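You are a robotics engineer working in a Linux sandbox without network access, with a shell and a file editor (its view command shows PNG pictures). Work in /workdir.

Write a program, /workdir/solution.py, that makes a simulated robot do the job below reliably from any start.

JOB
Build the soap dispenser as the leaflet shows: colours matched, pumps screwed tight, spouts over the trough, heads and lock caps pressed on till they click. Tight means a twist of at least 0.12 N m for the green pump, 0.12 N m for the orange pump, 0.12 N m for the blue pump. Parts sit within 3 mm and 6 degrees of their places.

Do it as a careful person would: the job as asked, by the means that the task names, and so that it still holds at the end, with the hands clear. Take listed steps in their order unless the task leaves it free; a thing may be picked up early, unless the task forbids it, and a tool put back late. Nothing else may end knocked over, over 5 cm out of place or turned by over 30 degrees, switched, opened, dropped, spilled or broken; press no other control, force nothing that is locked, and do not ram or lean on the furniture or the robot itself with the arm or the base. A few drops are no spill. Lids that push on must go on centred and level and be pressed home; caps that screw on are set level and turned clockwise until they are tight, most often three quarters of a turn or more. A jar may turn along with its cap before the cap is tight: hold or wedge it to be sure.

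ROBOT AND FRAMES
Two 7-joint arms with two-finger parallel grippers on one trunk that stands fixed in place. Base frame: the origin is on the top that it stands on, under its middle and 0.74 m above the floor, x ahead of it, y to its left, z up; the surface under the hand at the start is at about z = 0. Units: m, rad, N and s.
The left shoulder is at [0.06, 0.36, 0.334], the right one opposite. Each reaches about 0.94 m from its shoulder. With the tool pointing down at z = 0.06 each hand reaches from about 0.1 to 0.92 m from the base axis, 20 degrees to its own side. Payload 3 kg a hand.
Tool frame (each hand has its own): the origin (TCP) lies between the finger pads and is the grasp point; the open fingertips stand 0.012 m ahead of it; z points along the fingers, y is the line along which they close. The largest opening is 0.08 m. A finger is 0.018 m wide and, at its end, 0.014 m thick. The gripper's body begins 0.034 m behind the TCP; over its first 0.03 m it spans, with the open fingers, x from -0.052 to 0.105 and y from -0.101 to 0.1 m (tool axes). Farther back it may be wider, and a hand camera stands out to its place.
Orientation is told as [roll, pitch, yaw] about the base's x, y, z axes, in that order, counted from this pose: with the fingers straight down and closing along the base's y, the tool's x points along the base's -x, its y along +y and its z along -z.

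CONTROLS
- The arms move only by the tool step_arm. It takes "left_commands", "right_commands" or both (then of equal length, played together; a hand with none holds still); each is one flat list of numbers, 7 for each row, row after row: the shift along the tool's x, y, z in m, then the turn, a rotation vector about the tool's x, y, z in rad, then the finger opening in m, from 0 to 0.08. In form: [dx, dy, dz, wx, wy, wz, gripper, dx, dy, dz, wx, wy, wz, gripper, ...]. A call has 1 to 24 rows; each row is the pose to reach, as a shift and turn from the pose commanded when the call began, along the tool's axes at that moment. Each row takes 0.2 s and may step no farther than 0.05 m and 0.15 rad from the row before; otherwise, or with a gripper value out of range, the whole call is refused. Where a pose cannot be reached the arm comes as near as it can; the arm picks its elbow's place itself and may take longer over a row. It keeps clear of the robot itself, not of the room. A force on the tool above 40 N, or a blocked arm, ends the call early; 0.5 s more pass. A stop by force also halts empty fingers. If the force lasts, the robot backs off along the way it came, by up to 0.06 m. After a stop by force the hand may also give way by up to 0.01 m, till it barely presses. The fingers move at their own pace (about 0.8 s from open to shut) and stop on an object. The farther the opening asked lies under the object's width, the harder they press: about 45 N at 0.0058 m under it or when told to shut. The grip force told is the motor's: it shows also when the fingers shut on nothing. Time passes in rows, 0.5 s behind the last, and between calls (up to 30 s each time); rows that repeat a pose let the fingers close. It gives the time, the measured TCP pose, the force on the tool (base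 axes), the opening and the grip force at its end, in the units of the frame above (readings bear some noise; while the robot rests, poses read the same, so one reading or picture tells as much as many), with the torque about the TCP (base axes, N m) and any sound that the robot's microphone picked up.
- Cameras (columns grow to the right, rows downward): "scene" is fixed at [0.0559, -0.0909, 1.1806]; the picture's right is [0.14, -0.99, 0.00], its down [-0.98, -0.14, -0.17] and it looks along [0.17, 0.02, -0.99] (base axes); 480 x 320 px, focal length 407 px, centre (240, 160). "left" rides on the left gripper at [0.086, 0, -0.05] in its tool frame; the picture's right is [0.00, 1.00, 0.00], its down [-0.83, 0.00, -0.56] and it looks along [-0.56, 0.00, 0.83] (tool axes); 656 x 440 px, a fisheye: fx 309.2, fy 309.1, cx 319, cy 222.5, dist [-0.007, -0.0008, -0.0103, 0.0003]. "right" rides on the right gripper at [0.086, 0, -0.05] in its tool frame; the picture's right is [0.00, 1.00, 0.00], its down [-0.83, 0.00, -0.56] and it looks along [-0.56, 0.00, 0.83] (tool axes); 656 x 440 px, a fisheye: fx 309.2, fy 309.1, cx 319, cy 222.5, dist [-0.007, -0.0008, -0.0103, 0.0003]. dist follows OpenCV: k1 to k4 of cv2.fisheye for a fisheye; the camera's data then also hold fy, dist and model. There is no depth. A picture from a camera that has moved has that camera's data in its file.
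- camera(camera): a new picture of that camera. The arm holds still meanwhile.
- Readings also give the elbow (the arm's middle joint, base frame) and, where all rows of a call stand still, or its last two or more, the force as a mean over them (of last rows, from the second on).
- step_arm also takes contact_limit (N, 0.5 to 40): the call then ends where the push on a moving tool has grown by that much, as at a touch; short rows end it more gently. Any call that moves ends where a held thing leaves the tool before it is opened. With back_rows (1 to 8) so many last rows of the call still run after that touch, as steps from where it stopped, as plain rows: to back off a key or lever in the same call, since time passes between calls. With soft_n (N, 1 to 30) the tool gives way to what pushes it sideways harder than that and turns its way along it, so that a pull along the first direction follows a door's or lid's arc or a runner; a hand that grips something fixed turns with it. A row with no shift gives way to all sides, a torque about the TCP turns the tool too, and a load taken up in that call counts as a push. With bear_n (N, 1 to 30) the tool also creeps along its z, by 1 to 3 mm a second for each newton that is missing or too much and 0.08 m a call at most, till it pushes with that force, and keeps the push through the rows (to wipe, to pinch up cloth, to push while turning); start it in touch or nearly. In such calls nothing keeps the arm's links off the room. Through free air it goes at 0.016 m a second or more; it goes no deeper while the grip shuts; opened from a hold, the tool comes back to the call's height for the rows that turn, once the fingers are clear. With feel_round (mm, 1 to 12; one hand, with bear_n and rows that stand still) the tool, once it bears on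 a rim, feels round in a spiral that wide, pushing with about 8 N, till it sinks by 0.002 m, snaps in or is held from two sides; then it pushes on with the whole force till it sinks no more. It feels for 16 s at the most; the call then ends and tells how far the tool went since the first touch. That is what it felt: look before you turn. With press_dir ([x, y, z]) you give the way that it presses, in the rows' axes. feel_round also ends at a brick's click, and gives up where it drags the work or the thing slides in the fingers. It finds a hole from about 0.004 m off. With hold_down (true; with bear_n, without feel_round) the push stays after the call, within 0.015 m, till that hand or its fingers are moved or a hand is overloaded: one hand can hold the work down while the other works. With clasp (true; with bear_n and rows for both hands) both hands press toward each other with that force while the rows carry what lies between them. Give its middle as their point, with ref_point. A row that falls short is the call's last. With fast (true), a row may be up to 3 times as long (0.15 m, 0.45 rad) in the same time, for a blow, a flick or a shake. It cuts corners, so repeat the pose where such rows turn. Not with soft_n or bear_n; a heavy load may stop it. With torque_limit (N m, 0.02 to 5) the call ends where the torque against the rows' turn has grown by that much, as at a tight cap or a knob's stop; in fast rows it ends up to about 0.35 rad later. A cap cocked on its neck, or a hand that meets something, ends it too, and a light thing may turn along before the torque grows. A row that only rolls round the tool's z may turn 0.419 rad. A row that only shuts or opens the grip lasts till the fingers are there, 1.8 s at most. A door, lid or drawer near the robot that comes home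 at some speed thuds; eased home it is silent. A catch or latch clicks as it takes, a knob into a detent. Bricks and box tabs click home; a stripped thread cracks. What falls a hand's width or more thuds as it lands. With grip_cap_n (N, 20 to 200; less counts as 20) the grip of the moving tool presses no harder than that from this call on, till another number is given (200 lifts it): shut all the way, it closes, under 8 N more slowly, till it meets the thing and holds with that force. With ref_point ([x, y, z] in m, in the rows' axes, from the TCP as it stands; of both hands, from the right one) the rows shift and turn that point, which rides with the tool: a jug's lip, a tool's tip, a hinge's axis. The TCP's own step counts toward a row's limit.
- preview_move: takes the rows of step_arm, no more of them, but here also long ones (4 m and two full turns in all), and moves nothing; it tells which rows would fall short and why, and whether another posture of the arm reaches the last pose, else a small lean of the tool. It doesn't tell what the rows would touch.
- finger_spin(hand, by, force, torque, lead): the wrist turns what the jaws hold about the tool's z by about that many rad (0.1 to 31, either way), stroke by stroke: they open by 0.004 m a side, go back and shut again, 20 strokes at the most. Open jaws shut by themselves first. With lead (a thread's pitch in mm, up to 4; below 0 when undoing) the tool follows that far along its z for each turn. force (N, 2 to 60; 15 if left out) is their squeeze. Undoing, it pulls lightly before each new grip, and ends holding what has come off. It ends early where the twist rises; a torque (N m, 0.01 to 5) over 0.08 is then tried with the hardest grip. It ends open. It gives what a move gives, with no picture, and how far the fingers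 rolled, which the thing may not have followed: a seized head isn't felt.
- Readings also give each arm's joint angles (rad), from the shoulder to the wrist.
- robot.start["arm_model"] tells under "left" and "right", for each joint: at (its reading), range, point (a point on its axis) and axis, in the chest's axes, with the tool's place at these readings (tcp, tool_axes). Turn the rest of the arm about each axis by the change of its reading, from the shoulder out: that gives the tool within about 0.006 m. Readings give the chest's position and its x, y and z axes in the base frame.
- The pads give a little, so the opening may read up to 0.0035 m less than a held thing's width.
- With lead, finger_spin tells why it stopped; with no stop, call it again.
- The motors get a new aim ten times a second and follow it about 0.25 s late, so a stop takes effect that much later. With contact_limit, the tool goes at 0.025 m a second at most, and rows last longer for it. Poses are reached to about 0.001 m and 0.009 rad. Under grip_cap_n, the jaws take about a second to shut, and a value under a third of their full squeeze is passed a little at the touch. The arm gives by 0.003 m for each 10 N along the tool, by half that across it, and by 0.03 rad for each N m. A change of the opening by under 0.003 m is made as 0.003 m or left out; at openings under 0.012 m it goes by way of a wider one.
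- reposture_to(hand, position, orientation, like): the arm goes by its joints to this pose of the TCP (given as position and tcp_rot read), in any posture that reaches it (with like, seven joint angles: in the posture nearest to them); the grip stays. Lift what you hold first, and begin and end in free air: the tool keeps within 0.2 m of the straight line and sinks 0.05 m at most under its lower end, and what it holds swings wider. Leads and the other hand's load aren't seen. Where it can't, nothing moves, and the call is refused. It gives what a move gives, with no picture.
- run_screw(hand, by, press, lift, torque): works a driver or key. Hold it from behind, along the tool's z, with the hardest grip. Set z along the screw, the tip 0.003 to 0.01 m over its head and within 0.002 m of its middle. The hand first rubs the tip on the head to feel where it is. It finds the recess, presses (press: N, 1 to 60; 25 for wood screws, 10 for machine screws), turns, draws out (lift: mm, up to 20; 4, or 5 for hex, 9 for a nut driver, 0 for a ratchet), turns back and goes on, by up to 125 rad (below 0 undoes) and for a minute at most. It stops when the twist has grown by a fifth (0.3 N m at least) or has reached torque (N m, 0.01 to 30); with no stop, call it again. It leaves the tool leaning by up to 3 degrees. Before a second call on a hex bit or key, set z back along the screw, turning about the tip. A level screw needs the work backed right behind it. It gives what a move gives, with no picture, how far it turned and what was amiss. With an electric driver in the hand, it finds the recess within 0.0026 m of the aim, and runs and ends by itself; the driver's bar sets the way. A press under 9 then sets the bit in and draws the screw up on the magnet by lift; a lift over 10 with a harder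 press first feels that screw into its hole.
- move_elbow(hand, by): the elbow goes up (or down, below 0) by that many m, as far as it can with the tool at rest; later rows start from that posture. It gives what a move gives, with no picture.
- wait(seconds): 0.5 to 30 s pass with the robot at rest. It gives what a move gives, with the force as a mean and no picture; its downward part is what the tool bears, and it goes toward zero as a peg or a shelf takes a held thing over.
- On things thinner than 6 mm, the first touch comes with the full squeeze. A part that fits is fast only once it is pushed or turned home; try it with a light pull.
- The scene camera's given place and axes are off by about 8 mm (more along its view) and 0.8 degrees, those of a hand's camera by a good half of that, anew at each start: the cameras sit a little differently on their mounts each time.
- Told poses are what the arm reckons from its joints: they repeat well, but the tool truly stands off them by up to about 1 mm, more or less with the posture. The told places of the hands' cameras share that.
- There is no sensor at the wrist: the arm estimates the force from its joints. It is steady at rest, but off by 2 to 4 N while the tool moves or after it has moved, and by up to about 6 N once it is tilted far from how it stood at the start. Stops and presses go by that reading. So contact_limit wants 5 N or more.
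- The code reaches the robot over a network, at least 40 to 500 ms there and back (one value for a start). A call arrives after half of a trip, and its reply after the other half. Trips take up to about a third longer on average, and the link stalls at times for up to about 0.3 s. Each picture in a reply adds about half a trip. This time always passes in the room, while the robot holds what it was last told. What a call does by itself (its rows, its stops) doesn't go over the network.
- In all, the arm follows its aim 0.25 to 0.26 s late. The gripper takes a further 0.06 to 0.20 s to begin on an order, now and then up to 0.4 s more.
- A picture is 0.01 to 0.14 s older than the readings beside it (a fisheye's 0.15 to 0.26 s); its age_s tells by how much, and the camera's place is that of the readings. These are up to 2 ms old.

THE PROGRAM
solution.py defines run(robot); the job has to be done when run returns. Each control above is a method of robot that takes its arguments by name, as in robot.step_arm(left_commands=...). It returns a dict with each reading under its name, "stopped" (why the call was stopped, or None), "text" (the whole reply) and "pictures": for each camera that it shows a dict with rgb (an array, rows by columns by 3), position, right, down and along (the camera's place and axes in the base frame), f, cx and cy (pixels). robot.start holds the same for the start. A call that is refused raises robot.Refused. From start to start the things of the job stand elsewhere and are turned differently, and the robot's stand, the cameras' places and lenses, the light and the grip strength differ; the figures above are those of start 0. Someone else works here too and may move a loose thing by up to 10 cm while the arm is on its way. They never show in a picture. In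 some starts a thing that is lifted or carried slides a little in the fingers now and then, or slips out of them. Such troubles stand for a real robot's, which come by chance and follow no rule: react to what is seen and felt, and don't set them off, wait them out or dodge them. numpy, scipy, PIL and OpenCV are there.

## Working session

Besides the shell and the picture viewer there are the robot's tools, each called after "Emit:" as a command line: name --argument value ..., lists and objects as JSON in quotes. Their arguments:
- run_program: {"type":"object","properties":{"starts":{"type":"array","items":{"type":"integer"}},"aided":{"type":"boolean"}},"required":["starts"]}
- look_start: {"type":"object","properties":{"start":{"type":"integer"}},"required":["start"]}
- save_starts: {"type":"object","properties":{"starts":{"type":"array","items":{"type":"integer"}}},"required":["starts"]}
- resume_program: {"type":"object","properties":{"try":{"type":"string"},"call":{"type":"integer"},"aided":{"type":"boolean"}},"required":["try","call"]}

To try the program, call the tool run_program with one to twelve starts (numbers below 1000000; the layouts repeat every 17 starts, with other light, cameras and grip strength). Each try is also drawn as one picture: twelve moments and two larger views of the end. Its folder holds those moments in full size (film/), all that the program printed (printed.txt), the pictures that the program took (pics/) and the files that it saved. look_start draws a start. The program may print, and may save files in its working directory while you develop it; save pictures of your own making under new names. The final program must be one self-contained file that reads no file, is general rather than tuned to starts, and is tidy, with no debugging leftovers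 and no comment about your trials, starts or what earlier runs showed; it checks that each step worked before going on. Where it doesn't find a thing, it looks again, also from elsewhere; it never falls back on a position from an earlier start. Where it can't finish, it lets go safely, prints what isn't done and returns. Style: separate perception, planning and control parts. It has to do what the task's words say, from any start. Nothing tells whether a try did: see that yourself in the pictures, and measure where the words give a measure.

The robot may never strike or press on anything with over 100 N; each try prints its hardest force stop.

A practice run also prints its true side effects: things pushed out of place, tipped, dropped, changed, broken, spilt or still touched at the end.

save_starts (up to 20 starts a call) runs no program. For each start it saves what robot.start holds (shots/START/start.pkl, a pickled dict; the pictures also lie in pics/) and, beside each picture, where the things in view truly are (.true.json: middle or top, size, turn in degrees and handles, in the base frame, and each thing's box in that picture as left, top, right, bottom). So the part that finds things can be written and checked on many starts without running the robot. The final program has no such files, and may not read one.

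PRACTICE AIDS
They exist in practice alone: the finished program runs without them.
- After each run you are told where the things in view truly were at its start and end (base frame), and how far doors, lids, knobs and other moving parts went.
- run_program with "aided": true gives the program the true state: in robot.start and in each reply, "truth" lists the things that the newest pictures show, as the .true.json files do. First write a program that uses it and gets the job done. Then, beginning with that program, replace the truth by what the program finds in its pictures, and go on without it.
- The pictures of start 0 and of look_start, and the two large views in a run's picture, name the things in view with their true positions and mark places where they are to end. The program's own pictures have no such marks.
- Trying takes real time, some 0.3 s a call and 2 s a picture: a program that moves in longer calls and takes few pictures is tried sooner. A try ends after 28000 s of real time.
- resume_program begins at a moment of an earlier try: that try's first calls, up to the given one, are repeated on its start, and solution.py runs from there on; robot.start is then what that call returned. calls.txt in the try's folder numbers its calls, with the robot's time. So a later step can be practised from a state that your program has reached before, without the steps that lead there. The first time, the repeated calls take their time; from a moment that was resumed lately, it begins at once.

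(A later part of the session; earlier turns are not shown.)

```bash
cd /workdir; cat src/g_plan.py
```

```text
# ======================================================================================
# Planning: free space, postures, paths and transfers
# ======================================================================================

# Balls that cover the arm: link, centre in the link's frame, radius (mm).
BALLS = np.array([
    (0, 0, 0, 25, 88), (0, 0, 0, 70, 88), (0, 0, 0, 140, 74), (1, 0, 0, -130, 65), (1, 0, -30, -60, 65),
    (1, 0, -70, 0, 64), (1, 0, 0, 0, 64), (2, 0, 0, 70, 64), (2, 0, -60, 35, 62), (2, 0, -120, 0, 62),
    (2, 0, -180, 0, 62), (3, 0, 0, -90, 60), (3, 40, 25, -45, 58), (3, 83, 55, 0, 58), (4, 0, 0, 0, 58),
    (4, 0, 0, 55, 58), (4, -40, 45, 25, 58), (4, -83, 95, 0, 60), (5, 0, 0, -230, 60), (5, 0, 40, -180, 50),
    (5, 0, 75, -130, 38), (5, 0, 85, -75, 40), (5, 0, 80, 0, 54), (5, 0, 30, 0, 54), (6, 0, 0, 0, 54),
    (6, 45, 0, 0, 50), (6, 88, 35, 0, 50), (6, 88, -12, 0, 50), (7, 0, 0, 70, 48)])
BALL_LINKS, BALL_CENTRES, BALL_RADII = BALLS[:, 0], MM * BALLS[:, 1:4], MM * BALLS[:, 4]
TRUNK_BALLS, MOVING_BALLS, WRIST_BALLS, ARM_BALLS = slice(0, 10), slice(5, None), slice(20, None), slice(0, 21)

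# The plates of the arms, and the foot and the pole of the scene camera.
ROBOT_FITTINGS = Boxes.spanning(
    [((-0.095, 0.08), (side * 0.265, side * 0.455), (0, 0.025)) for side in (-1, 1)]
    + [((-0.045, 0.045), (-0.045, 0.045), (0, 0.06)), ((-0.06, 0.035), (-0.035, 0.035), (0, 0.092)),
       ((-0.1, 0.076), (-0.028, 0.028), (0.09, 0.111)), ((-0.2, 0.022), (-0.028, 0.028), (0.1, 0.3)),
       ((-0.25, 0), (-0.035, 0.035), (0.3, 1.2))])
ROBOT_FEET = Boxes.joined([ROBOT_FITTINGS, Boxes.spanning([((-0.03, 0.13), (side * 0.285, side * 0.435), (0, 0.1)) for side in (-1, 1)])])

FINGER_GAP = 0.0008     # least room at work: for the fingers,
PALM_GAP = 0.0025       # for the rest of the hand,
LINK_GAP = 0.02         # and for the arm
SELF_GAP = 0.011        # between the parts of one arm
OTHER_GAP = 0.03        # between the two arms
TRAVEL_GAP = 0.025      # room wanted round the hand and its load on the way
JOINT_SLACK = 0.05
PARK = np.array([0, -0.55, 0, -1.75, 0, 1.2, math.pi / 4])
PEER = np.array([0, -0.4, 0, -1.9, 0, 0.95, math.pi / 4])
DOWNWARD = 0.6          # pitch of the tool at which its camera looks straight down


def ball_centres(frames):
    links = frames[..., BALL_LINKS, :3, :]
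    return (links[..., :3] @ BALL_CENTRES[:, :, None])[..., 0] + links[..., 3]


def ball_gap(centres, radii, other_centres, other_radii):
    apart = np.linalg.norm(centres[..., :, None, :] - other_centres[..., None, :, :], axis=-1)
    return (apart - radii[:, None] - other_radii).min((-1, -2))


def arm_balls(postures):
    """Centres and radii of the balls that cover both arms."""
    return np.vstack([np.c_[ball_centres(ARMS[hand].frames(postures[hand])), BALL_RADII] for hand in HANDS])


def walls(ahead, left):
    return Boxes.spanning([((ahead, 2), (-2, 2), (0, 2)), ((-2, 2), (left, 2), (0, 2))])


def blanket(height, beyond=-2):
    """A layer that stands for whatever may be on the table."""
    return Boxes.spanning([((beyond, 2), (-2, 2), (-1, height))])


class Space:
    """The free space of one arm among the given things, above the given height and beside the other arm."""

    def __init__(self, world, hand, things, above=0.0, other_posture=PARK):
        self.arm = ARMS[hand]
        self.posture = world.postures[hand]
        frames = ARMS[OTHER[hand]].frames(other_posture)
        self.other_centres = ball_centres(frames)
        room = [blanket(above), ROBOT_FITTINGS, world.room, hand_boxes(WIDEST).at(frames[-1]).grown(0.01)]
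        self.obstacles = Boxes.joined(room + [thing.hull for thing in things])

    def gap(self, boxes, tools, enough=TRAVEL_GAP):
        """Room round boxes that ride with the tool, at each of the tool's poses."""
        return boxes.at(np.asarray(tools)).gaps_to(self.obstacles, enough).min(-1)

    def lets_work(self, tools, opening):
        return self.gap(PALM, tools, 0.01).min() > PALM_GAP and self.gap(fingers(opening), tools, 0.003).min() > FINGER_GAP

    def arm_gap(self, frames, boxes):
        """Room to spare round the links, and between the parts of the robot."""
        centres = ball_centres(frames)
        moving, radii = centres[..., MOVING_BALLS, :], BALL_RADII[MOVING_BALLS]
        low, high = self.obstacles.bounds()
        cloud, margin = moving.reshape(-1, len(radii), 3), radii[:, None] + LINK_GAP + 0.03
        within = (low[:, None] < cloud.max(0) + margin) & (high[:, None] > cloud.min(0) - margin)
        near = self.obstacles[within.all(2).any(1)]
        to_room = (near.gaps_to_points(moving).min(-1, initial=1) - radii).min(-1) - LINK_GAP
        hand = boxes.at(frames[..., -1, :, :])
        to_hand = (hand.gaps_to_points(centres[..., ARM_BALLS, :]).min(-1) - BALL_RADII[ARM_BALLS]).min(-1) - SELF_GAP
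        to_trunk = ball_gap(centres[..., WRIST_BALLS, :], BALL_RADII[WRIST_BALLS], centres[..., TRUNK_BALLS, :], BALL_RADII[TRUNK_BALLS])
        other_radii = BALL_RADII + np.where(BALL_LINKS > 0, OTHER_GAP, SELF_GAP)
        to_other = np.minimum((hand.gaps_to_points(self.other_centres).min(-1) - other_radii).min(-1),
                              ball_gap(moving, radii, self.other_centres, other_radii))
        return np.minimum.reduce([to_room, to_hand, to_trunk - SELF_GAP, to_other])

    def strain(self, postures):
        """How awkward the postures are: near a joint's limit, stretched out or twisted."""
        slack = np.maximum(self.arm.slack(postures), 0.01)
        stretch = np.maximum(postures[..., 3] + 1.5, 0)
        return 0.04 / slack + 1.2 * stretch ** 2 + 0.08 * postures[..., 2] ** 2 + 0.08 * postures[..., 4] ** 2

    def course(self, tools, boxes=PALM, postures=None):
        """The easiest way for the arm to carry the tool through the poses: its cost and its posture at each."""
        tools = densely(tools)
        postures = self.arm.postures(tools[0]) if postures is None else postures
        postures = postures[self.arm.slack(postures) > JOINT_SLACK]
        postures = postures[np.argsort(self.strain(postures))]
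        tracks = postures[::max(1, len(postures) // 40), None]
        for tool in tools[1:]:
            if len(tracks):
                postures, reached = self.arm.follow(tracks[:, -1], tool)
                good = reached & (self.arm.slack(postures) > JOINT_SLACK) & (postures[:, 3] < -0.55)
                good &= np.abs(postures - tracks[:, -1]).max(1) < 0.5
                tracks = np.concatenate([tracks, postures[:, None]], 1)[good]
        costs = self.strain(tracks).max(1) + 0.05 * np.abs(tracks[:, -1] - self.posture).max(1)
        best = None
        for first in range(0, len(tracks), 8):
            some = np.argsort(costs)[first:first + 8]
            if best and costs[some[0]] > best[0]:
                break
            gaps = self.arm_gap(self.arm.frames(tracks[some]), boxes).min(1)
            for index, gap in zip(some, gaps):
                cost = costs[index] + 15 * max(0, 0.03 - gap)
                if gap > 0 and (not best or cost < best[0]):
                    best = cost, tracks[index]
        return best

    def detours(self, goal):
        """Random postures through which a path may lead: beside the straight way, and with the tool near its ends."""
        ends = np.array([self.posture, goal])
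        vias = ends[0] + RANDOM.uniform(-0.3, 1.3, (250, 1)).clip(0, 1) * (ends[1] - ends[0])
        vias += RANDOM.uniform(0, 1, (250, 1)) * (PARK - vias) * (0.3, 1, 0.5, 1, 0.5, 1, 0.1)
        vias += RANDOM.uniform(0, 0.4, (250, 1)) * RANDOM.normal(size=(250, 7))
        joint_steps = np.linalg.pinv(self.arm.jacobian(self.arm.frames(ends)), 0.03)[..., :3]
        near_ends = ends[:, None] + RANDOM.normal((0, 0, 0.05), 0.08, (2, 40, 3)) @ joint_steps.swapaxes(1, 2)
        vias = np.vstack([vias, *near_ends])
        return vias[self.arm.slack(vias) > 0.08]

    def path(self, goal, boxes):
        """Postures that lead by straight joint moves from the present one to the goal, or None."""
        ends = self.arm.frames(np.array([self.posture, goal]))
        end_gaps = self.gap(boxes, ends[:, -1])
        end_gaps -= 0.3 * np.abs(end_gaps) + 0.001
        link_gap = min(0, self.arm_gap(ends, boxes).min() - 0.002)

        def free(postures):
            frames = self.arm.frames(postures)
            away = np.linalg.norm(frames[:, None, -1, :3, 3] - ends[:, -1, :3, 3], axis=2)
            wanted = np.minimum((end_gaps + 0.1 * away).min(1), TRAVEL_GAP - 0.001)
            return (self.gap(boxes, frames[:, -1]) > wanted) & (self.arm_gap(frames, boxes) > link_gap)

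        @functools.cache
        def linked(i, j):
            count = 2 + int(np.abs(nodes[i] - nodes[j]).sum() / 0.04)
            postures = np.linspace(nodes[i], nodes[j], count)
            return free(postures[count // 8::max(1, count // 4)]).all() and free(postures).all()

        nodes = np.array([self.posture, goal])
        if linked(0, 1):
            return [goal]
        vias = self.detours(goal)
        nodes = np.vstack([nodes, vias[free(vias)]])
        lengths = np.linalg.norm(nodes[:, None] - nodes, axis=2) + 0.3
        for _ in range(700):
            total, before = csgraph.dijkstra(lengths, indices=0, return_predecessors=True)
            if np.isinf(total[1]):
                break
            route = [1]
            while route[0]:
                route.insert(0, before[route[0]])
            blocked = next((step for step in zip(route, route[1:]) if not linked(*sorted(step))), None)
            if blocked is None:
                return list(nodes[route[1:]])
            lengths[blocked] = lengths[blocked[::-1]] = 0
        return None


def densely(tools, step=0.02, turn=0.2):
    """The poses with more between them, on straight lines."""
    dense = [tools[0]]
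    for a, b in zip(tools, tools[1:]):
        count = math.ceil(max(distance(a, b) / step, angle_between(a, b) / turn, 0.01))
        dense += between(a, b, np.arange(1, count + 1) / count)
    return dense


def hand_boxes(opening, part=None, held=None):
    """Boxes round the hand and round the part that it holds, in the tool's frame."""
    return Boxes.joined([PALM, fingers(opening)] + ([part.kind.shape.hull.at(held)] if part else []))


@dataclass
class Load:
    """A part in a hand."""
    part: Thing
    grip: Grip
    held: np.ndarray        # the part's pose in the tool's frame
    origin: np.ndarray      # where it was taken from


@dataclass
class Visit:
    """How the hand comes to a part's place: the tool's poses from there outward, and the posture at the last."""
    place: np.ndarray
    tools: list
    posture: np.ndarray
    cost: float
    short: float = 0.0      # the part is let go that far over its place


@dataclass
class Transfer:
    """One carry of a part, to its seat or to a free spot of the table."""
    part: Thing
    hand: str
    grip: Grip
    take: Visit
    leave: Visit = None
    seats: bool = False

    @property
    def cost(self):
        return self.grip.cost + self.take.cost + (self.leave.cost if self.leave else 0)


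def ways_out(tool, rise, boxes):
    """Ways from a working pose into free air, with their costs: straight up, on along the fingers, over the clutter."""
    clear = raised(tool, rise + 0.006)
    back = -tool[:3, 2]
    steps = ((0.04, 0), (0, 0.04), (0.07, 0), (0.1, 0), (0.14, 0), (0.02, 0))
    for index, (along, up) in enumerate(steps):
        bend = shifted(clear, along * back + (0, 0, up))
        lacking = max(0, CLUTTER + TRAVEL_GAP - boxes.at(bend).bounds()[0][:, 2].min())
        for rest in sorted({lacking, lacking + 0.04, lacking / 2, 0}):
            yield 0.02 * index + 4 * abs(rest - lacking), [tool, clear, bend, raised(bend, rest)]


def visit(space, part, places, held, opening, rise):
    """The best visit to one of the places, for a part that lies at held in the tool's frame."""
    loaded = hand_boxes(opening, part, held)
    outer = Boxes.joined([loaded, fingers(WIDEST)])
    load = part.kind.shape.hull.at(held)
    working = np.array(places) @ inverse(held)
    palm_gaps, finger_gaps = space.gap(PALM, working, 0.015), space.gap(fingers(opening), working, 0.003)
    crowding = 25 * (0.015 - palm_gaps) + 100 * (0.003 - finger_gaps)
    fitting = np.flatnonzero((palm_gaps > PALM_GAP) & (finger_gaps > FINGER_GAP))
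    reached = [(crowding[index] + course[0], index) for index in fitting for course in [space.course([working[index]], loaded)] if course]
    best = None
    for least, index in sorted(reached)[:6]:
        if best and least + 0.15 > best.cost:
            break
        costs, ways = zip(*ways_out(working[index], rise, outer))
        rooms = space.gap(outer, [way[-1] for way in ways])
        costs = costs + 40 * (TRAVEL_GAP - rooms) + crowding[index]
        for cost, room, tools in sorted(zip(costs, rooms, ways), key=lambda option: option[0]):
            if best and cost > best.cost:
                break
            if room > 0.008 and space.lets_work(densely(tools, 0.01), opening):
                course = space.gap(load, densely(tools[1:], 0.01)[1:], 0.003).min() > 0.001 and space.course(tools, loaded)
                if course:
                    if not best or cost + course[0] < best.cost:
                        best = Visit(places[index], tools, course[1][-1], cost + course[0])
                    break
    return best


def spaces_among(world, things):
    return {hand: Space(world, hand, things) for hand in HANDS}


def takes(spaces, part, start, grips):
    """The ways to take the part at start, the plainest grips first."""
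    for grip in sorted(grips, key=lambda grip: grip.cost):
        held = inverse(grip.tool)
        if PALM.gaps_to(part.kind.shape.hull.at(held), 0.01).min() > PALM_GAP:
            places = [place @ grip.tool @ planar(y=grip.drag) @ held for place in alike(part, start)]
            for hand, space in spaces.items():
                take = (hand, grip) not in part.failed and visit(space, part, places, held, grip.open, part.kind.lift)
                if take:
                    yield Transfer(part, hand, grip, take)


def varied(grip, turn):
    spare = min(abs(grip.drag) + 0.003, (WIDEST - grip.width - 0.008) / 2)
    yaw, rise, shift, tilt, drag = RANDOM.uniform(-1, 1, 5) * (0.13, 0.002, 0.004, 0.11, 0.005)
    tool = turn @ planar(yaw=yaw) @ raised(grip.tool, rise) @ pose((shift, 0, 0), (0, tilt, 0))
    return Grip(tool, grip.width, max(grip.cost, ROUGH), np.clip(grip.drag + drag, -spare, spare))


def odd_grips(world, part):
    """For a part that is hemmed in: the roomiest of many grips that lie between the usual ones."""
    spaces = spaces_among(world, world.besides(part)).values()
    feet = arm_balls({hand: PARK for hand in HANDS})[np.tile(BALL_LINKS == 0, 2)]
    space, fitting, rated = next(iter(spaces)), [], []
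    for grip in part.kind.grips:
        odd = [varied(grip, turn) for turn in part.kind.symmetries * (240 // part.kind.turns)]
        tools = np.array([part.pose @ grip.tool @ planar(y=grip.drag) for grip in odd])
        rooms = np.minimum.reduce([(PALM.at(tools).gaps_to_points(feet[:, :3]).min(-1) - feet[:, 3]).min(-1) - SELF_GAP,
                                   space.gap(PALM, tools) - PALM_GAP, 4 * (space.gap(fingers(grip.open), tools) - FINGER_GAP)])
        fitting += [(rooms[index], odd[index], tools[index]) for index in np.flatnonzero(rooms > 0)[:40]]
    for index, space in itertools.product(RANDOM.permutation(len(fitting))[:400], spaces):
        room, grip, tool = fitting[index]
        postures = space.arm.postures(tool, 40)
        postures = postures[space.arm.slack(postures) > JOINT_SLACK]
        if len(postures):
            rated.append((min(room, space.arm_gap(space.arm.frames(postures), PALM).max()), grip))
    return [grip for room, grip in sorted(rated, key=lambda option: -option[0])[:30] if room > 0]


def leaving(space, part, place, grip, held, rise):
    """The best visit that leaves the part at the place, or a little over it where the fingers need the room."""
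    for short in sorted({0, part.kind.fall}):
        leave = visit(space, part, alike(part, raised(place, short)), held, grip.open, max(rise - short, 0.004))
        if leave:
            return replace(leave, place=raised(leave.place, -short), short=short)
    return None


def seat_visit(space, world, part, grip, held):
    return None if grip.rough else leaving(space, part, world.goal(part), grip, held, part.kind.entry)


def seating(world, part, start, things):
    """The cheapest way to carry the part from start to its seat in one grip, or None."""
    spaces, best = spaces_among(world, things), None
    for way in takes(spaces, part, start, [grip for grip in part.kind.grips if not grip.rough]):
        if best and way.grip.cost + 0.2 > best.cost:
            break
        way.leave, way.seats = seat_visit(spaces[way.hand], world, part, way.grip, inverse(way.grip.tool)), True
        if way.leave and (not best or way.cost < best.cost):
            best = way
    return best


def easiest_takes(world, part, things, count, grips=None):
    ways = itertools.islice(takes(spaces_among(world, things), part, part.pose, grips or part.kind.grips), count)
    return sorted(ways, key=lambda way: way.cost)


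def ease(world, part, things):
    return min([way.cost for way in easiest_takes(world, part, things, 2)], default=np.inf)


def at_its_turn(world, part):
    """The other things as they will stand once all parts before this one are seated."""
    earlier = world.parts[:world.parts.index(part)]
    return [replace(other, pose=world.goal(other)) for other in earlier] + world.besides(part, *earlier)


def free_spots(world, part, hand):
    """Places on the table for the part, far from everything else and handy for the hand; the best first."""
    low, high = np.maximum(world.table[0] + 0.15, (0.14, -0.75)), np.minimum(world.table[1] - 0.15, (0.62, 0.75))
    yaws = np.arange(0, 2 * math.pi / part.kind.turns, math.pi / 4)
    spots = np.array([planar(x, y, 0, yaw) for x in np.arange(low[0], high[0], 0.04)
                      for y in np.arange(low[1], high[1], 0.04) for yaw in yaws])
    column = part.kind.shape.outline.grown(np.array([0, 0, 0.1]))
    others = Boxes.joined([ROBOT_FEET] + [thing.hull for thing in world.besides(part)])
    room = column.at(spots).gaps_to(others, 0.12)[:, 0]
    reach = np.linalg.norm(spots[:, :2, 3] - ARMS[hand].base[:2, 3], axis=1)
    onward = np.linalg.norm(spots[:, :2, 3] - world.stand.pose[:2, 3], axis=1)
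    costs = 4 * np.maximum(np.abs(reach - 0.45) - 0.12, 0) + onward - 12 * room
    chosen = []
    for index in np.argsort(costs):
        if room[index] > 0.03 and all(distance(spots[index], spot) + 0.1 * angle_between(spots[index], spot) > 0.07 for spot in chosen):
            chosen.append(spots[index])
            yield spots[index]
            if len(chosen) == 12:
                return


def spot_visit(space, world, part, grip, held, limit):
    """A visit to a free spot from which the part can be seated at its turn for less than the limit, or None.

    A plate that cannot be stood up in this grip is laid flat, so that another grip can.
    """
    spots = list(free_spots(world, part, space.arm.hand))
    for spot in spots:
        leave = leaving(space, part, spot, grip, held, 0)
        onward = leave and leave.cost < 2.5 and seating(world, part, spot, at_its_turn(world, part))
        if onward and onward.cost < limit:
            return leave
    for spot, yaw in itertools.product(spots if part.kind is PLATE else (), (0, math.pi)):
        leave = leaving(space, part, spot @ planar(yaw=yaw) @ FLAT, grip, held, 0)
        if leave and any(way.take.cost < 2 for way in takes(spaces_among(world, world.besides(part)), part, leave.place, RIGHTING)):
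            return leave
    return None


def relay(world, part, limit=np.inf, grips=None):
    """A way to bring the part out into the open, or None."""
    for way in easiest_takes(world, part, world.besides(part), 12, grips)[:4] if part.kind is not PUMP else ():
        way.leave = spot_visit(Space(world, way.hand, world.besides(part)), world, part, way.grip, inverse(way.grip.tool), limit)
        if way.leave:
            return way
    return None


def hemmed_in(world, part):
    """A way to bring a part out into the open that none of the usual grips can take, or None."""
    odd = odd_grips(world, part)
    return relay(world, part, grips=odd) if odd else None


def near(thing, other, reach):
    return thing.kind.shape.outline.at(thing.pose).gaps_to(other.kind.shape.outline.at(other.pose), reach)[0] < reach


def next_transfer(world, part):
    """The next carry on the way to seating the part, or None.

    A later part that the growing dispenser would shut in is fetched out first. A part that cannot go to its seat
    in one grip is set down in the open, and if it cannot be taken at all, a neighbour is.
    """
    loose = [other for other in world.parts if other is not part and other.loose]
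    for other in loose:
        if near(other, world.stand, 0.12):
            later = ease(world, other, at_its_turn(world, other))
            now = ease(world, other, world.besides(other)) if later > 2 else later
            way = hemmed_in(world, other) if np.isinf(now) else later > now + 1.5 and relay(world, other)
            if way:
                return way
    way = seating(world, part, part.pose, world.besides(part))
    if way and way.cost < way.take.cost + ROUGH:
        return way
    way = relay(world, part, way.cost - way.take.cost - 1 if way else np.inf) or way
    neighbours = sorted((other for other in loose if near(other, part, 0.1)), key=lambda other: distance(other.pose, part.pose))
    return way or next(filter(None, (relay(world, other) for other in neighbours)), None) or hemmed_in(world, part)


def placing(world, hand, load, seats):
    """Where a load goes: to its seat if that is wanted and can be done, or else to a free spot, or back."""
    space, part, grip, held = Space(world, hand, world.things), load.part, load.grip, load.held
    seat = seats and seat_visit(space, world, part, grip, held)
    leave = seat or spot_visit(space, world, part, grip, held, np.inf) or leaving(space, part, load.origin, grip, held, part.kind.lift)
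    return Transfer(part, hand, grip, None, leave, bool(seat))


@dataclass
class Stance:
    """How a hand works straight down on a seated part: the tool's poses from there upward, and its sweep to each side."""
    hand: str
    tools: list
    posture: np.ndarray
    sweep: float


def stance(world, part, height, opening, sweeps):
    """The easiest stance with the tool that high over the part's seat, or None."""
    best, boxes = (np.inf, None), hand_boxes(opening)
    for hand, space in spaces_among(world, world.besides(part)).items():
        for sweep, yaw in itertools.product(sweeps, np.radians(np.arange(0, 360, 30))):
            tool = world.goal(part) @ planar(z=height, yaw=yaw) @ TOOL_DOWN
            tools = [tool @ planar(yaw=sweep), tool @ planar(yaw=-sweep), tool @ planar(z=-0.06)]
            course = space.lets_work(densely(tools), opening) and space.course(tools, boxes)
            cost = course and course[0] + 2 * (sweeps[0] - sweep) - 100 * space.gap(fingers(opening), densely(tools), 0.008).min()
            if course and cost < best[0]:
                best = cost, Stance(hand, [tool, tools[-1]], course[1][-1], sweep)
    return best[1]


def sight(point, away, yaw, pitch, mount):
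    """The tool's pose at which its camera looks at the point from that far."""
    tool = planar(yaw=yaw) @ pose(turn=(0, pitch, 0)) @ TOOL_DOWN
    return shifted(tool, point - apply(tool @ mount, (0, 0, away)))


def vantages(world, hands, point, distances, count):
    """Hands and postures that show the point from as many different sides as possible, in a handy order."""
    options = []
    for hand in hands:
        space, boxes, mount = Space(world, hand.name, world.things, CLUTTER + 0.015), hand.boxes, hand.camera.mount
        for yaw, pitch in itertools.product(np.radians(np.arange(-135, 181, 45) + RANDOM.uniform(-15, 15)), (0, DOWNWARD)):
            for away in distances:
                tool = sight(point, away, yaw, pitch, mount)
                course = space.gap(boxes, [tool])[0] >= TRAVEL_GAP and space.course([tool], boxes)
                if course:
                    options.append((course[0] + 3 * away, hand.name, course[1][-1], tool @ mount))
                    break
    chosen = []
    while options and len(chosen) < count:
        novelty = [min([angle_between(eye, other[3]) + 4 * distance(eye, other[3]) for other in chosen], default=0) - cost
                   for cost, _, _, eye in options]
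        chosen.append(options.pop(np.argmax(novelty)))
    return [(hand, posture) for _, hand, posture, _ in sorted(chosen, key=lambda option: (option[1], option[2][6]))]
```

```bash
cd /workdir; cat src/h_control.py src/i_scout.py
```

```text
# ======================================================================================
# Control: one hand's moves, grip and camera
# ======================================================================================

SWING = np.array([0.9] * 6 + [2.0])     # longest move of each joint in one call
TOUCH = 8                               # force that counts as a touch


class Trouble(Exception):
    """A step did not go as planned."""


class Blocked(Trouble):
    """The hand does not get to where it was meant to go."""


def floats(values):
    return [float(value) for value in np.ravel(values)]


class Hand:
    """Drives one arm and keeps its latest readings."""

    def __init__(self, robot, world, name):
        self.robot, self.world, self.name = robot, world, name
        self.arm = ARMS[name]
        self.camera = None
        self.load = None
        self.way_out = []       # poses that lead from the place of work into free air
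        self.clicked = False
        self._read(robot.start)
        self.aim = self.pose
        self.opening = min(WIDEST, self.width)

    def _read(self, reply):
        def reading(key):
            return reply[f"{self.name}_{key}"]

        self.pose = pose(reading("position"), Rotation.from_euler("xyz", reading("tcp_rot")).as_rotvec()) @ TOOL_DOWN
        self.force, self.torque = np.array(reading("contact_force")), np.array(reading("torque"))
        self.width = reading("gripper_width")
        self.world.postures[self.name] = self.arm.from_readings(np.array(reading("joint angles")))
        self.stopped = reply.get("stopped") or "out of reach" * ("out of reach" in reply.get("text", ""))
        self.clicked |= any(sound in (reply.get("heard") or "") for sound in ("snap", "click"))
        if self.stopped:
            self.aim = self.pose
        if self.load:
            self._mind_load()

    def _mind_load(self):
        part = self.load.part
        part.pose = self.pose @ self.load.held
        if "left the tool" in self.stopped or not self.spans(self.load.grip.width):
            part.pose = raised(part.pose, -part.hull.bounds()[0][:, 2].min())
            part.in_hand, part.askew, self.load = False, True, None
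            raise Trouble(f"the {part} has slipped out of the fingers")

    @property
    def posture(self):
        return self.world.postures[self.name]

    @property
    def boxes(self):
        return hand_boxes(self.width, self.load.part, self.load.held) if self.load else hand_boxes(self.width)

    def play(self, tools, **options):
        """Runs the tool through the poses, one row each. Tells whether it got to the end."""
        for first in range(0, len(tools), 24):
            steps = [inverse(self.aim) @ tool for tool in tools[first:first + 24]]
            rows = [[*step[:3, 3], *turn_of(step), self.opening] for step in steps]
            reply = self.robot.step_arm(**{f"{self.name}_commands": floats(rows)}, **options)
            self.aim = self.aim @ pose(steps[-1][:3, 3], turn_of(steps[-1]))
            self._read(reply)
            if self.stopped:
                return False
        return True

    def move(self, *tools, step=0.025, **options):
        return self.play(densely([self.aim, *tools], step, 0.12)[1:], **options)

    def open_to(self, opening):
        if opening != self.opening:
            self.opening = opening
            self.play([self.aim])

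    def creep(self, *tools):
        """Moves on till the first touch. Tells whether there was none."""
        return self.move(*tools, step=0.008, contact_limit=TOUCH)

    def steer(self, tool, points):
        """Goes to the pose, and makes up for sticking joints till the points, which ride with the tool, are in line."""
        self.move(tool)
        for _ in range(3):
            if np.linalg.norm((apply(self.pose, points) - apply(tool, points))[:, :2], axis=1).max() < 0.5 * MM:
                break
            self.move(*between(self.aim, tool @ inverse(self.pose) @ self.aim, [0.6]))

    def bear(self, force, **options):
        """Pushes straight down for a second."""
        self.play([self.aim] * 5, bear_n=force, press_dir=floats(-self.aim[2, :3]), **options)
        self.aim = self.pose

    def retreat(self):
        """Goes on along the way out, if it is still on it, and opens empty fingers. Tells whether it got to the end."""
        free = self.move(*[tool for tool in self.way_out if tool[2, 3] > self.pose[2, 3] + MM])
        self.way_out = []
        if free and not self.load:
            self.open_to(WIDEST)
        return free

    def spans(self, width):
        """Whether the shut fingers have something of that width between them."""
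        return max(0.3 * width, width - 6 * MM) < self.width < width + 3 * MM

    def close_on(self, part, grip):
        """Shuts the fingers, which centre and square the part between them. Tells whether they hold it."""
        self.open_to(0)
        if self.spans(grip.width):
            meant = inverse(grip.tool)
            off = (inverse(self.pose) @ part.pose - meant)[:3, 3] * (1, 0, 1)
            self.load = Load(part, grip, shifted(meant, off * (np.linalg.norm(off) < 3 * MM)), part.pose)
            part.in_hand, part.on, part.askew, self.clicked = True, None, False, False
        return part.in_hand

    def let_go(self):
        load, self.load = self.load, None
        load.part.in_hand = False
        self.open_to(load.grip.open)

    def swing(self, posture, split=True):
        """A straight move of the joints. One that is refused is tried in halves, and then as a move of the tool."""
        tool = self.arm.tool(posture)
        angles = Rotation.from_matrix((tool @ TOOL_DOWN)[:3, :3]).as_euler("xyz")
        try:
            reply = self.robot.reposture_to(hand=self.name, position=floats(tool[:3, 3]), orientation=floats(angles),
                                            like=floats(self.arm.to_readings(posture)))
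        except self.robot.Refused:
            if split:
                self.swing((self.posture + posture) / 2, False)
                self.swing(posture, False)
            else:
                self.move(*self.arm.tool(np.linspace(self.posture, posture, 6)[1:]))
        else:
            self.aim = tool
            self._read(reply)
        if self.stopped:
            raise Blocked(f"the {self.name} arm was stopped on its way: {self.stopped}")

    def route(self, posture):
        """A path round everything that is known, and over the clutter if there is one; or None."""
        spaces = (Space(self.world, self.name, self.world.things, above, self.world.postures[OTHER[self.name]]) for above in (CLUTTER, 0))
        return next(filter(None, (space.path(posture, self.boxes) for space in spaces)), None)

    def travel(self, posture):
        self.retreat()
        path = self.route(posture)
        if not path and self.pose[2, 3] < 0.3 and self.creep(raised(self.aim, 0.05)):
            path = self.route(posture)
        if not path:
            raise Blocked(f"the {self.name} arm finds no free path")
        for goal in path:
            count = math.ceil(np.abs((goal - self.posture) / SWING).max())
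            for stop in np.linspace(self.posture, goal, count + 1)[1:]:
                self.swing(stop)

    def look(self):
        self._read(self.robot.wait(seconds=0.5))
        picture = self.robot.camera(camera=self.name)["pictures"][self.name]
        if self.camera is None:
            axes = Rotation.from_matrix(np.c_[picture["right"], picture["down"], picture["along"]])
            self.camera = Camera(inverse(self.pose) @ pose(picture["position"], axes.as_rotvec()), np.zeros(2))
        load = self.load and self.load.part.kind.shape.hull.at(self.load.held)
        return View(picture, self.pose, self.width, self.camera, arm_balls(self.world.postures), load)


class Crew:
    """Both hands. Only one of them is away from its parking posture at a time."""

    def __init__(self, robot, world):
        self.hands = {name: Hand(robot, world, name) for name in HANDS}

    def __iter__(self):
        return iter(self.hands.values())

    @property
    def loaded(self):
        return next((hand for hand in self if hand.load), None)

    def park(self, names=HANDS):
        for name in names:
            if np.abs(self.hands[name].posture - PARK).max() > 0.05:
                self.hands[name].travel(PARK)

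    def bring(self, name, posture):
        self.park([OTHER[name]])
        self.hands[name].travel(posture)
        return self.hands[name]
# ======================================================================================
# The job: getting to know the room and the things
# ======================================================================================

# Grids of points over which the table is searched, one after another: their x, and their y from the stand's.
SWEEPS = (((0.13, 0.42), (-0.39, -0.13, 0.13, 0.39)), ((0.02, 0.28, 0.55), (-0.52, -0.26, 0, 0.26, 0.52)),
          ((0.15, 0.4), (-0.65, -0.2, 0.2, 0.65)))


class Scout:
    """Takes the pictures that tell where the room and the things are."""

    def __init__(self, world, crew):
        self.world, self.crew = world, crew

    def views_from(self, stations):
        views = []
        for name, posture in stations:
            try:
                views.append(self.crew.bring(name, posture).look())
            except Blocked as trouble:
                print(f"a view is left out: {trouble}")
        return views

    def views_of(self, point, distances, count, hands=None):
        return self.views_from(vantages(self.world, hands or self.crew, point, distances, count))

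    def overview(self):
        return self.views_from([(name, posture) for name in HANDS for posture in (PEER, PARK)])

    def learn_room(self):
        """Raises the hands and finds the table, the walls and the leaflet from above."""
        world = self.world
        ahead, left = np.max([hand.pose[:2, 3] for hand in self.crew], 0) + 0.13
        world.room = Boxes.joined([blanket(0.28, beyond=0.42), walls(max(0.75, ahead), max(0.5, left))])
        for hand in self.crew:
            hand.move(raised(hand.aim, 0.1))
        self.crew.park()
        views = self.overview()
        for hand in self.crew:
            hand.camera.table_tint = table_tint([view for view in views if view.camera is hand.camera])
        world.table = Survey(views).table()
        world.leaflet.pose = find_leaflet(world, views)
        if world.leaflet.pose is not None:
            world.room = walls(*world.table[1])
        return views

    def calibrate(self, views):
        """Learns how each camera truly sits on its hand, from views all round the stand."""
        world = self.world
        for hand in self.crew:
            for _ in range(3):
                matches = survey_of(world, views).matches(world.stand, np.eye(4), 1)
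                if matches:
                    place = matches[0][1]
                    around = self.views_of(place[:3, 3] + (0, 0, 0.02), (0.27, 0.35), 8, [hand])
                    trials = [calibrate(world.stand, place @ planar(yaw=twin), around, [world.leaflet])
                              for twin in STAND.twins if around]
                    found, mount = max(trials, key=lambda trial: trial[0].support, default=(Fit(place, 0, 0), None))
                    if found.support > 0.65:
                        hand.camera.mount = mount
                        break
                views = self.overview()
            else:
                print(f"the {hand.name} camera stays as it was told")

    def survey(self):
        """Finds everything anew. Looks closer at what has fallen or is in doubt, and elsewhere for what is missing."""
        world, views = self.world, self.overview()
        if world.stand.pose is None:
            world.stand.pose = getattr(survey_of(world, views).find(world.stand), "pose", None)
        middle = np.mean(world.table, 0)[1] if world.stand.pose is None else world.stand.pose[1, 3]
        unsure = [part for part in world.parts if part.askew]
        for tries, (xs, ys) in enumerate(SWEEPS):
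            sought = {thing: thing.pose for thing in unsure if thing.pose is not None}
            if not tries or len(sought) < len(unsure):
                views += self.sweep(xs, middle + np.array(ys))
            for thing, place in sought.items():
                thing.askew |= tries > 1 and thing in world.parts
                views += self.views_of(place[:3, 3], (0.22, 0.28, 0.35), 4 if thing.askew else 2)
            doubtful = locate(world, views)
            strayed = [thing for thing, place in sought.items() if thing.askew and distance(thing.pose, place) > 0.05]
            unsure = doubtful + [thing for thing in strayed if thing not in doubtful]
            if not unsure:
                break

    def seek_stand(self, hand):
        """Looks for the stand round its last known place. Tells whether it was found."""
        views = self.views_of(self.world.stand.pose[:3, 3], (0.3, 0.38), 3, [hand])
        return bool(views) and relocate_stand(self.world, views)

    def sweep(self, xs, ys):
        stations = [station for x in xs for y in ys for station in vantages(self.world, self.crew, (x, y, 0), (0.35,), 1)]
        return self.views_from(sorted(stations, key=lambda station: (station[0], station[1][0])))
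```

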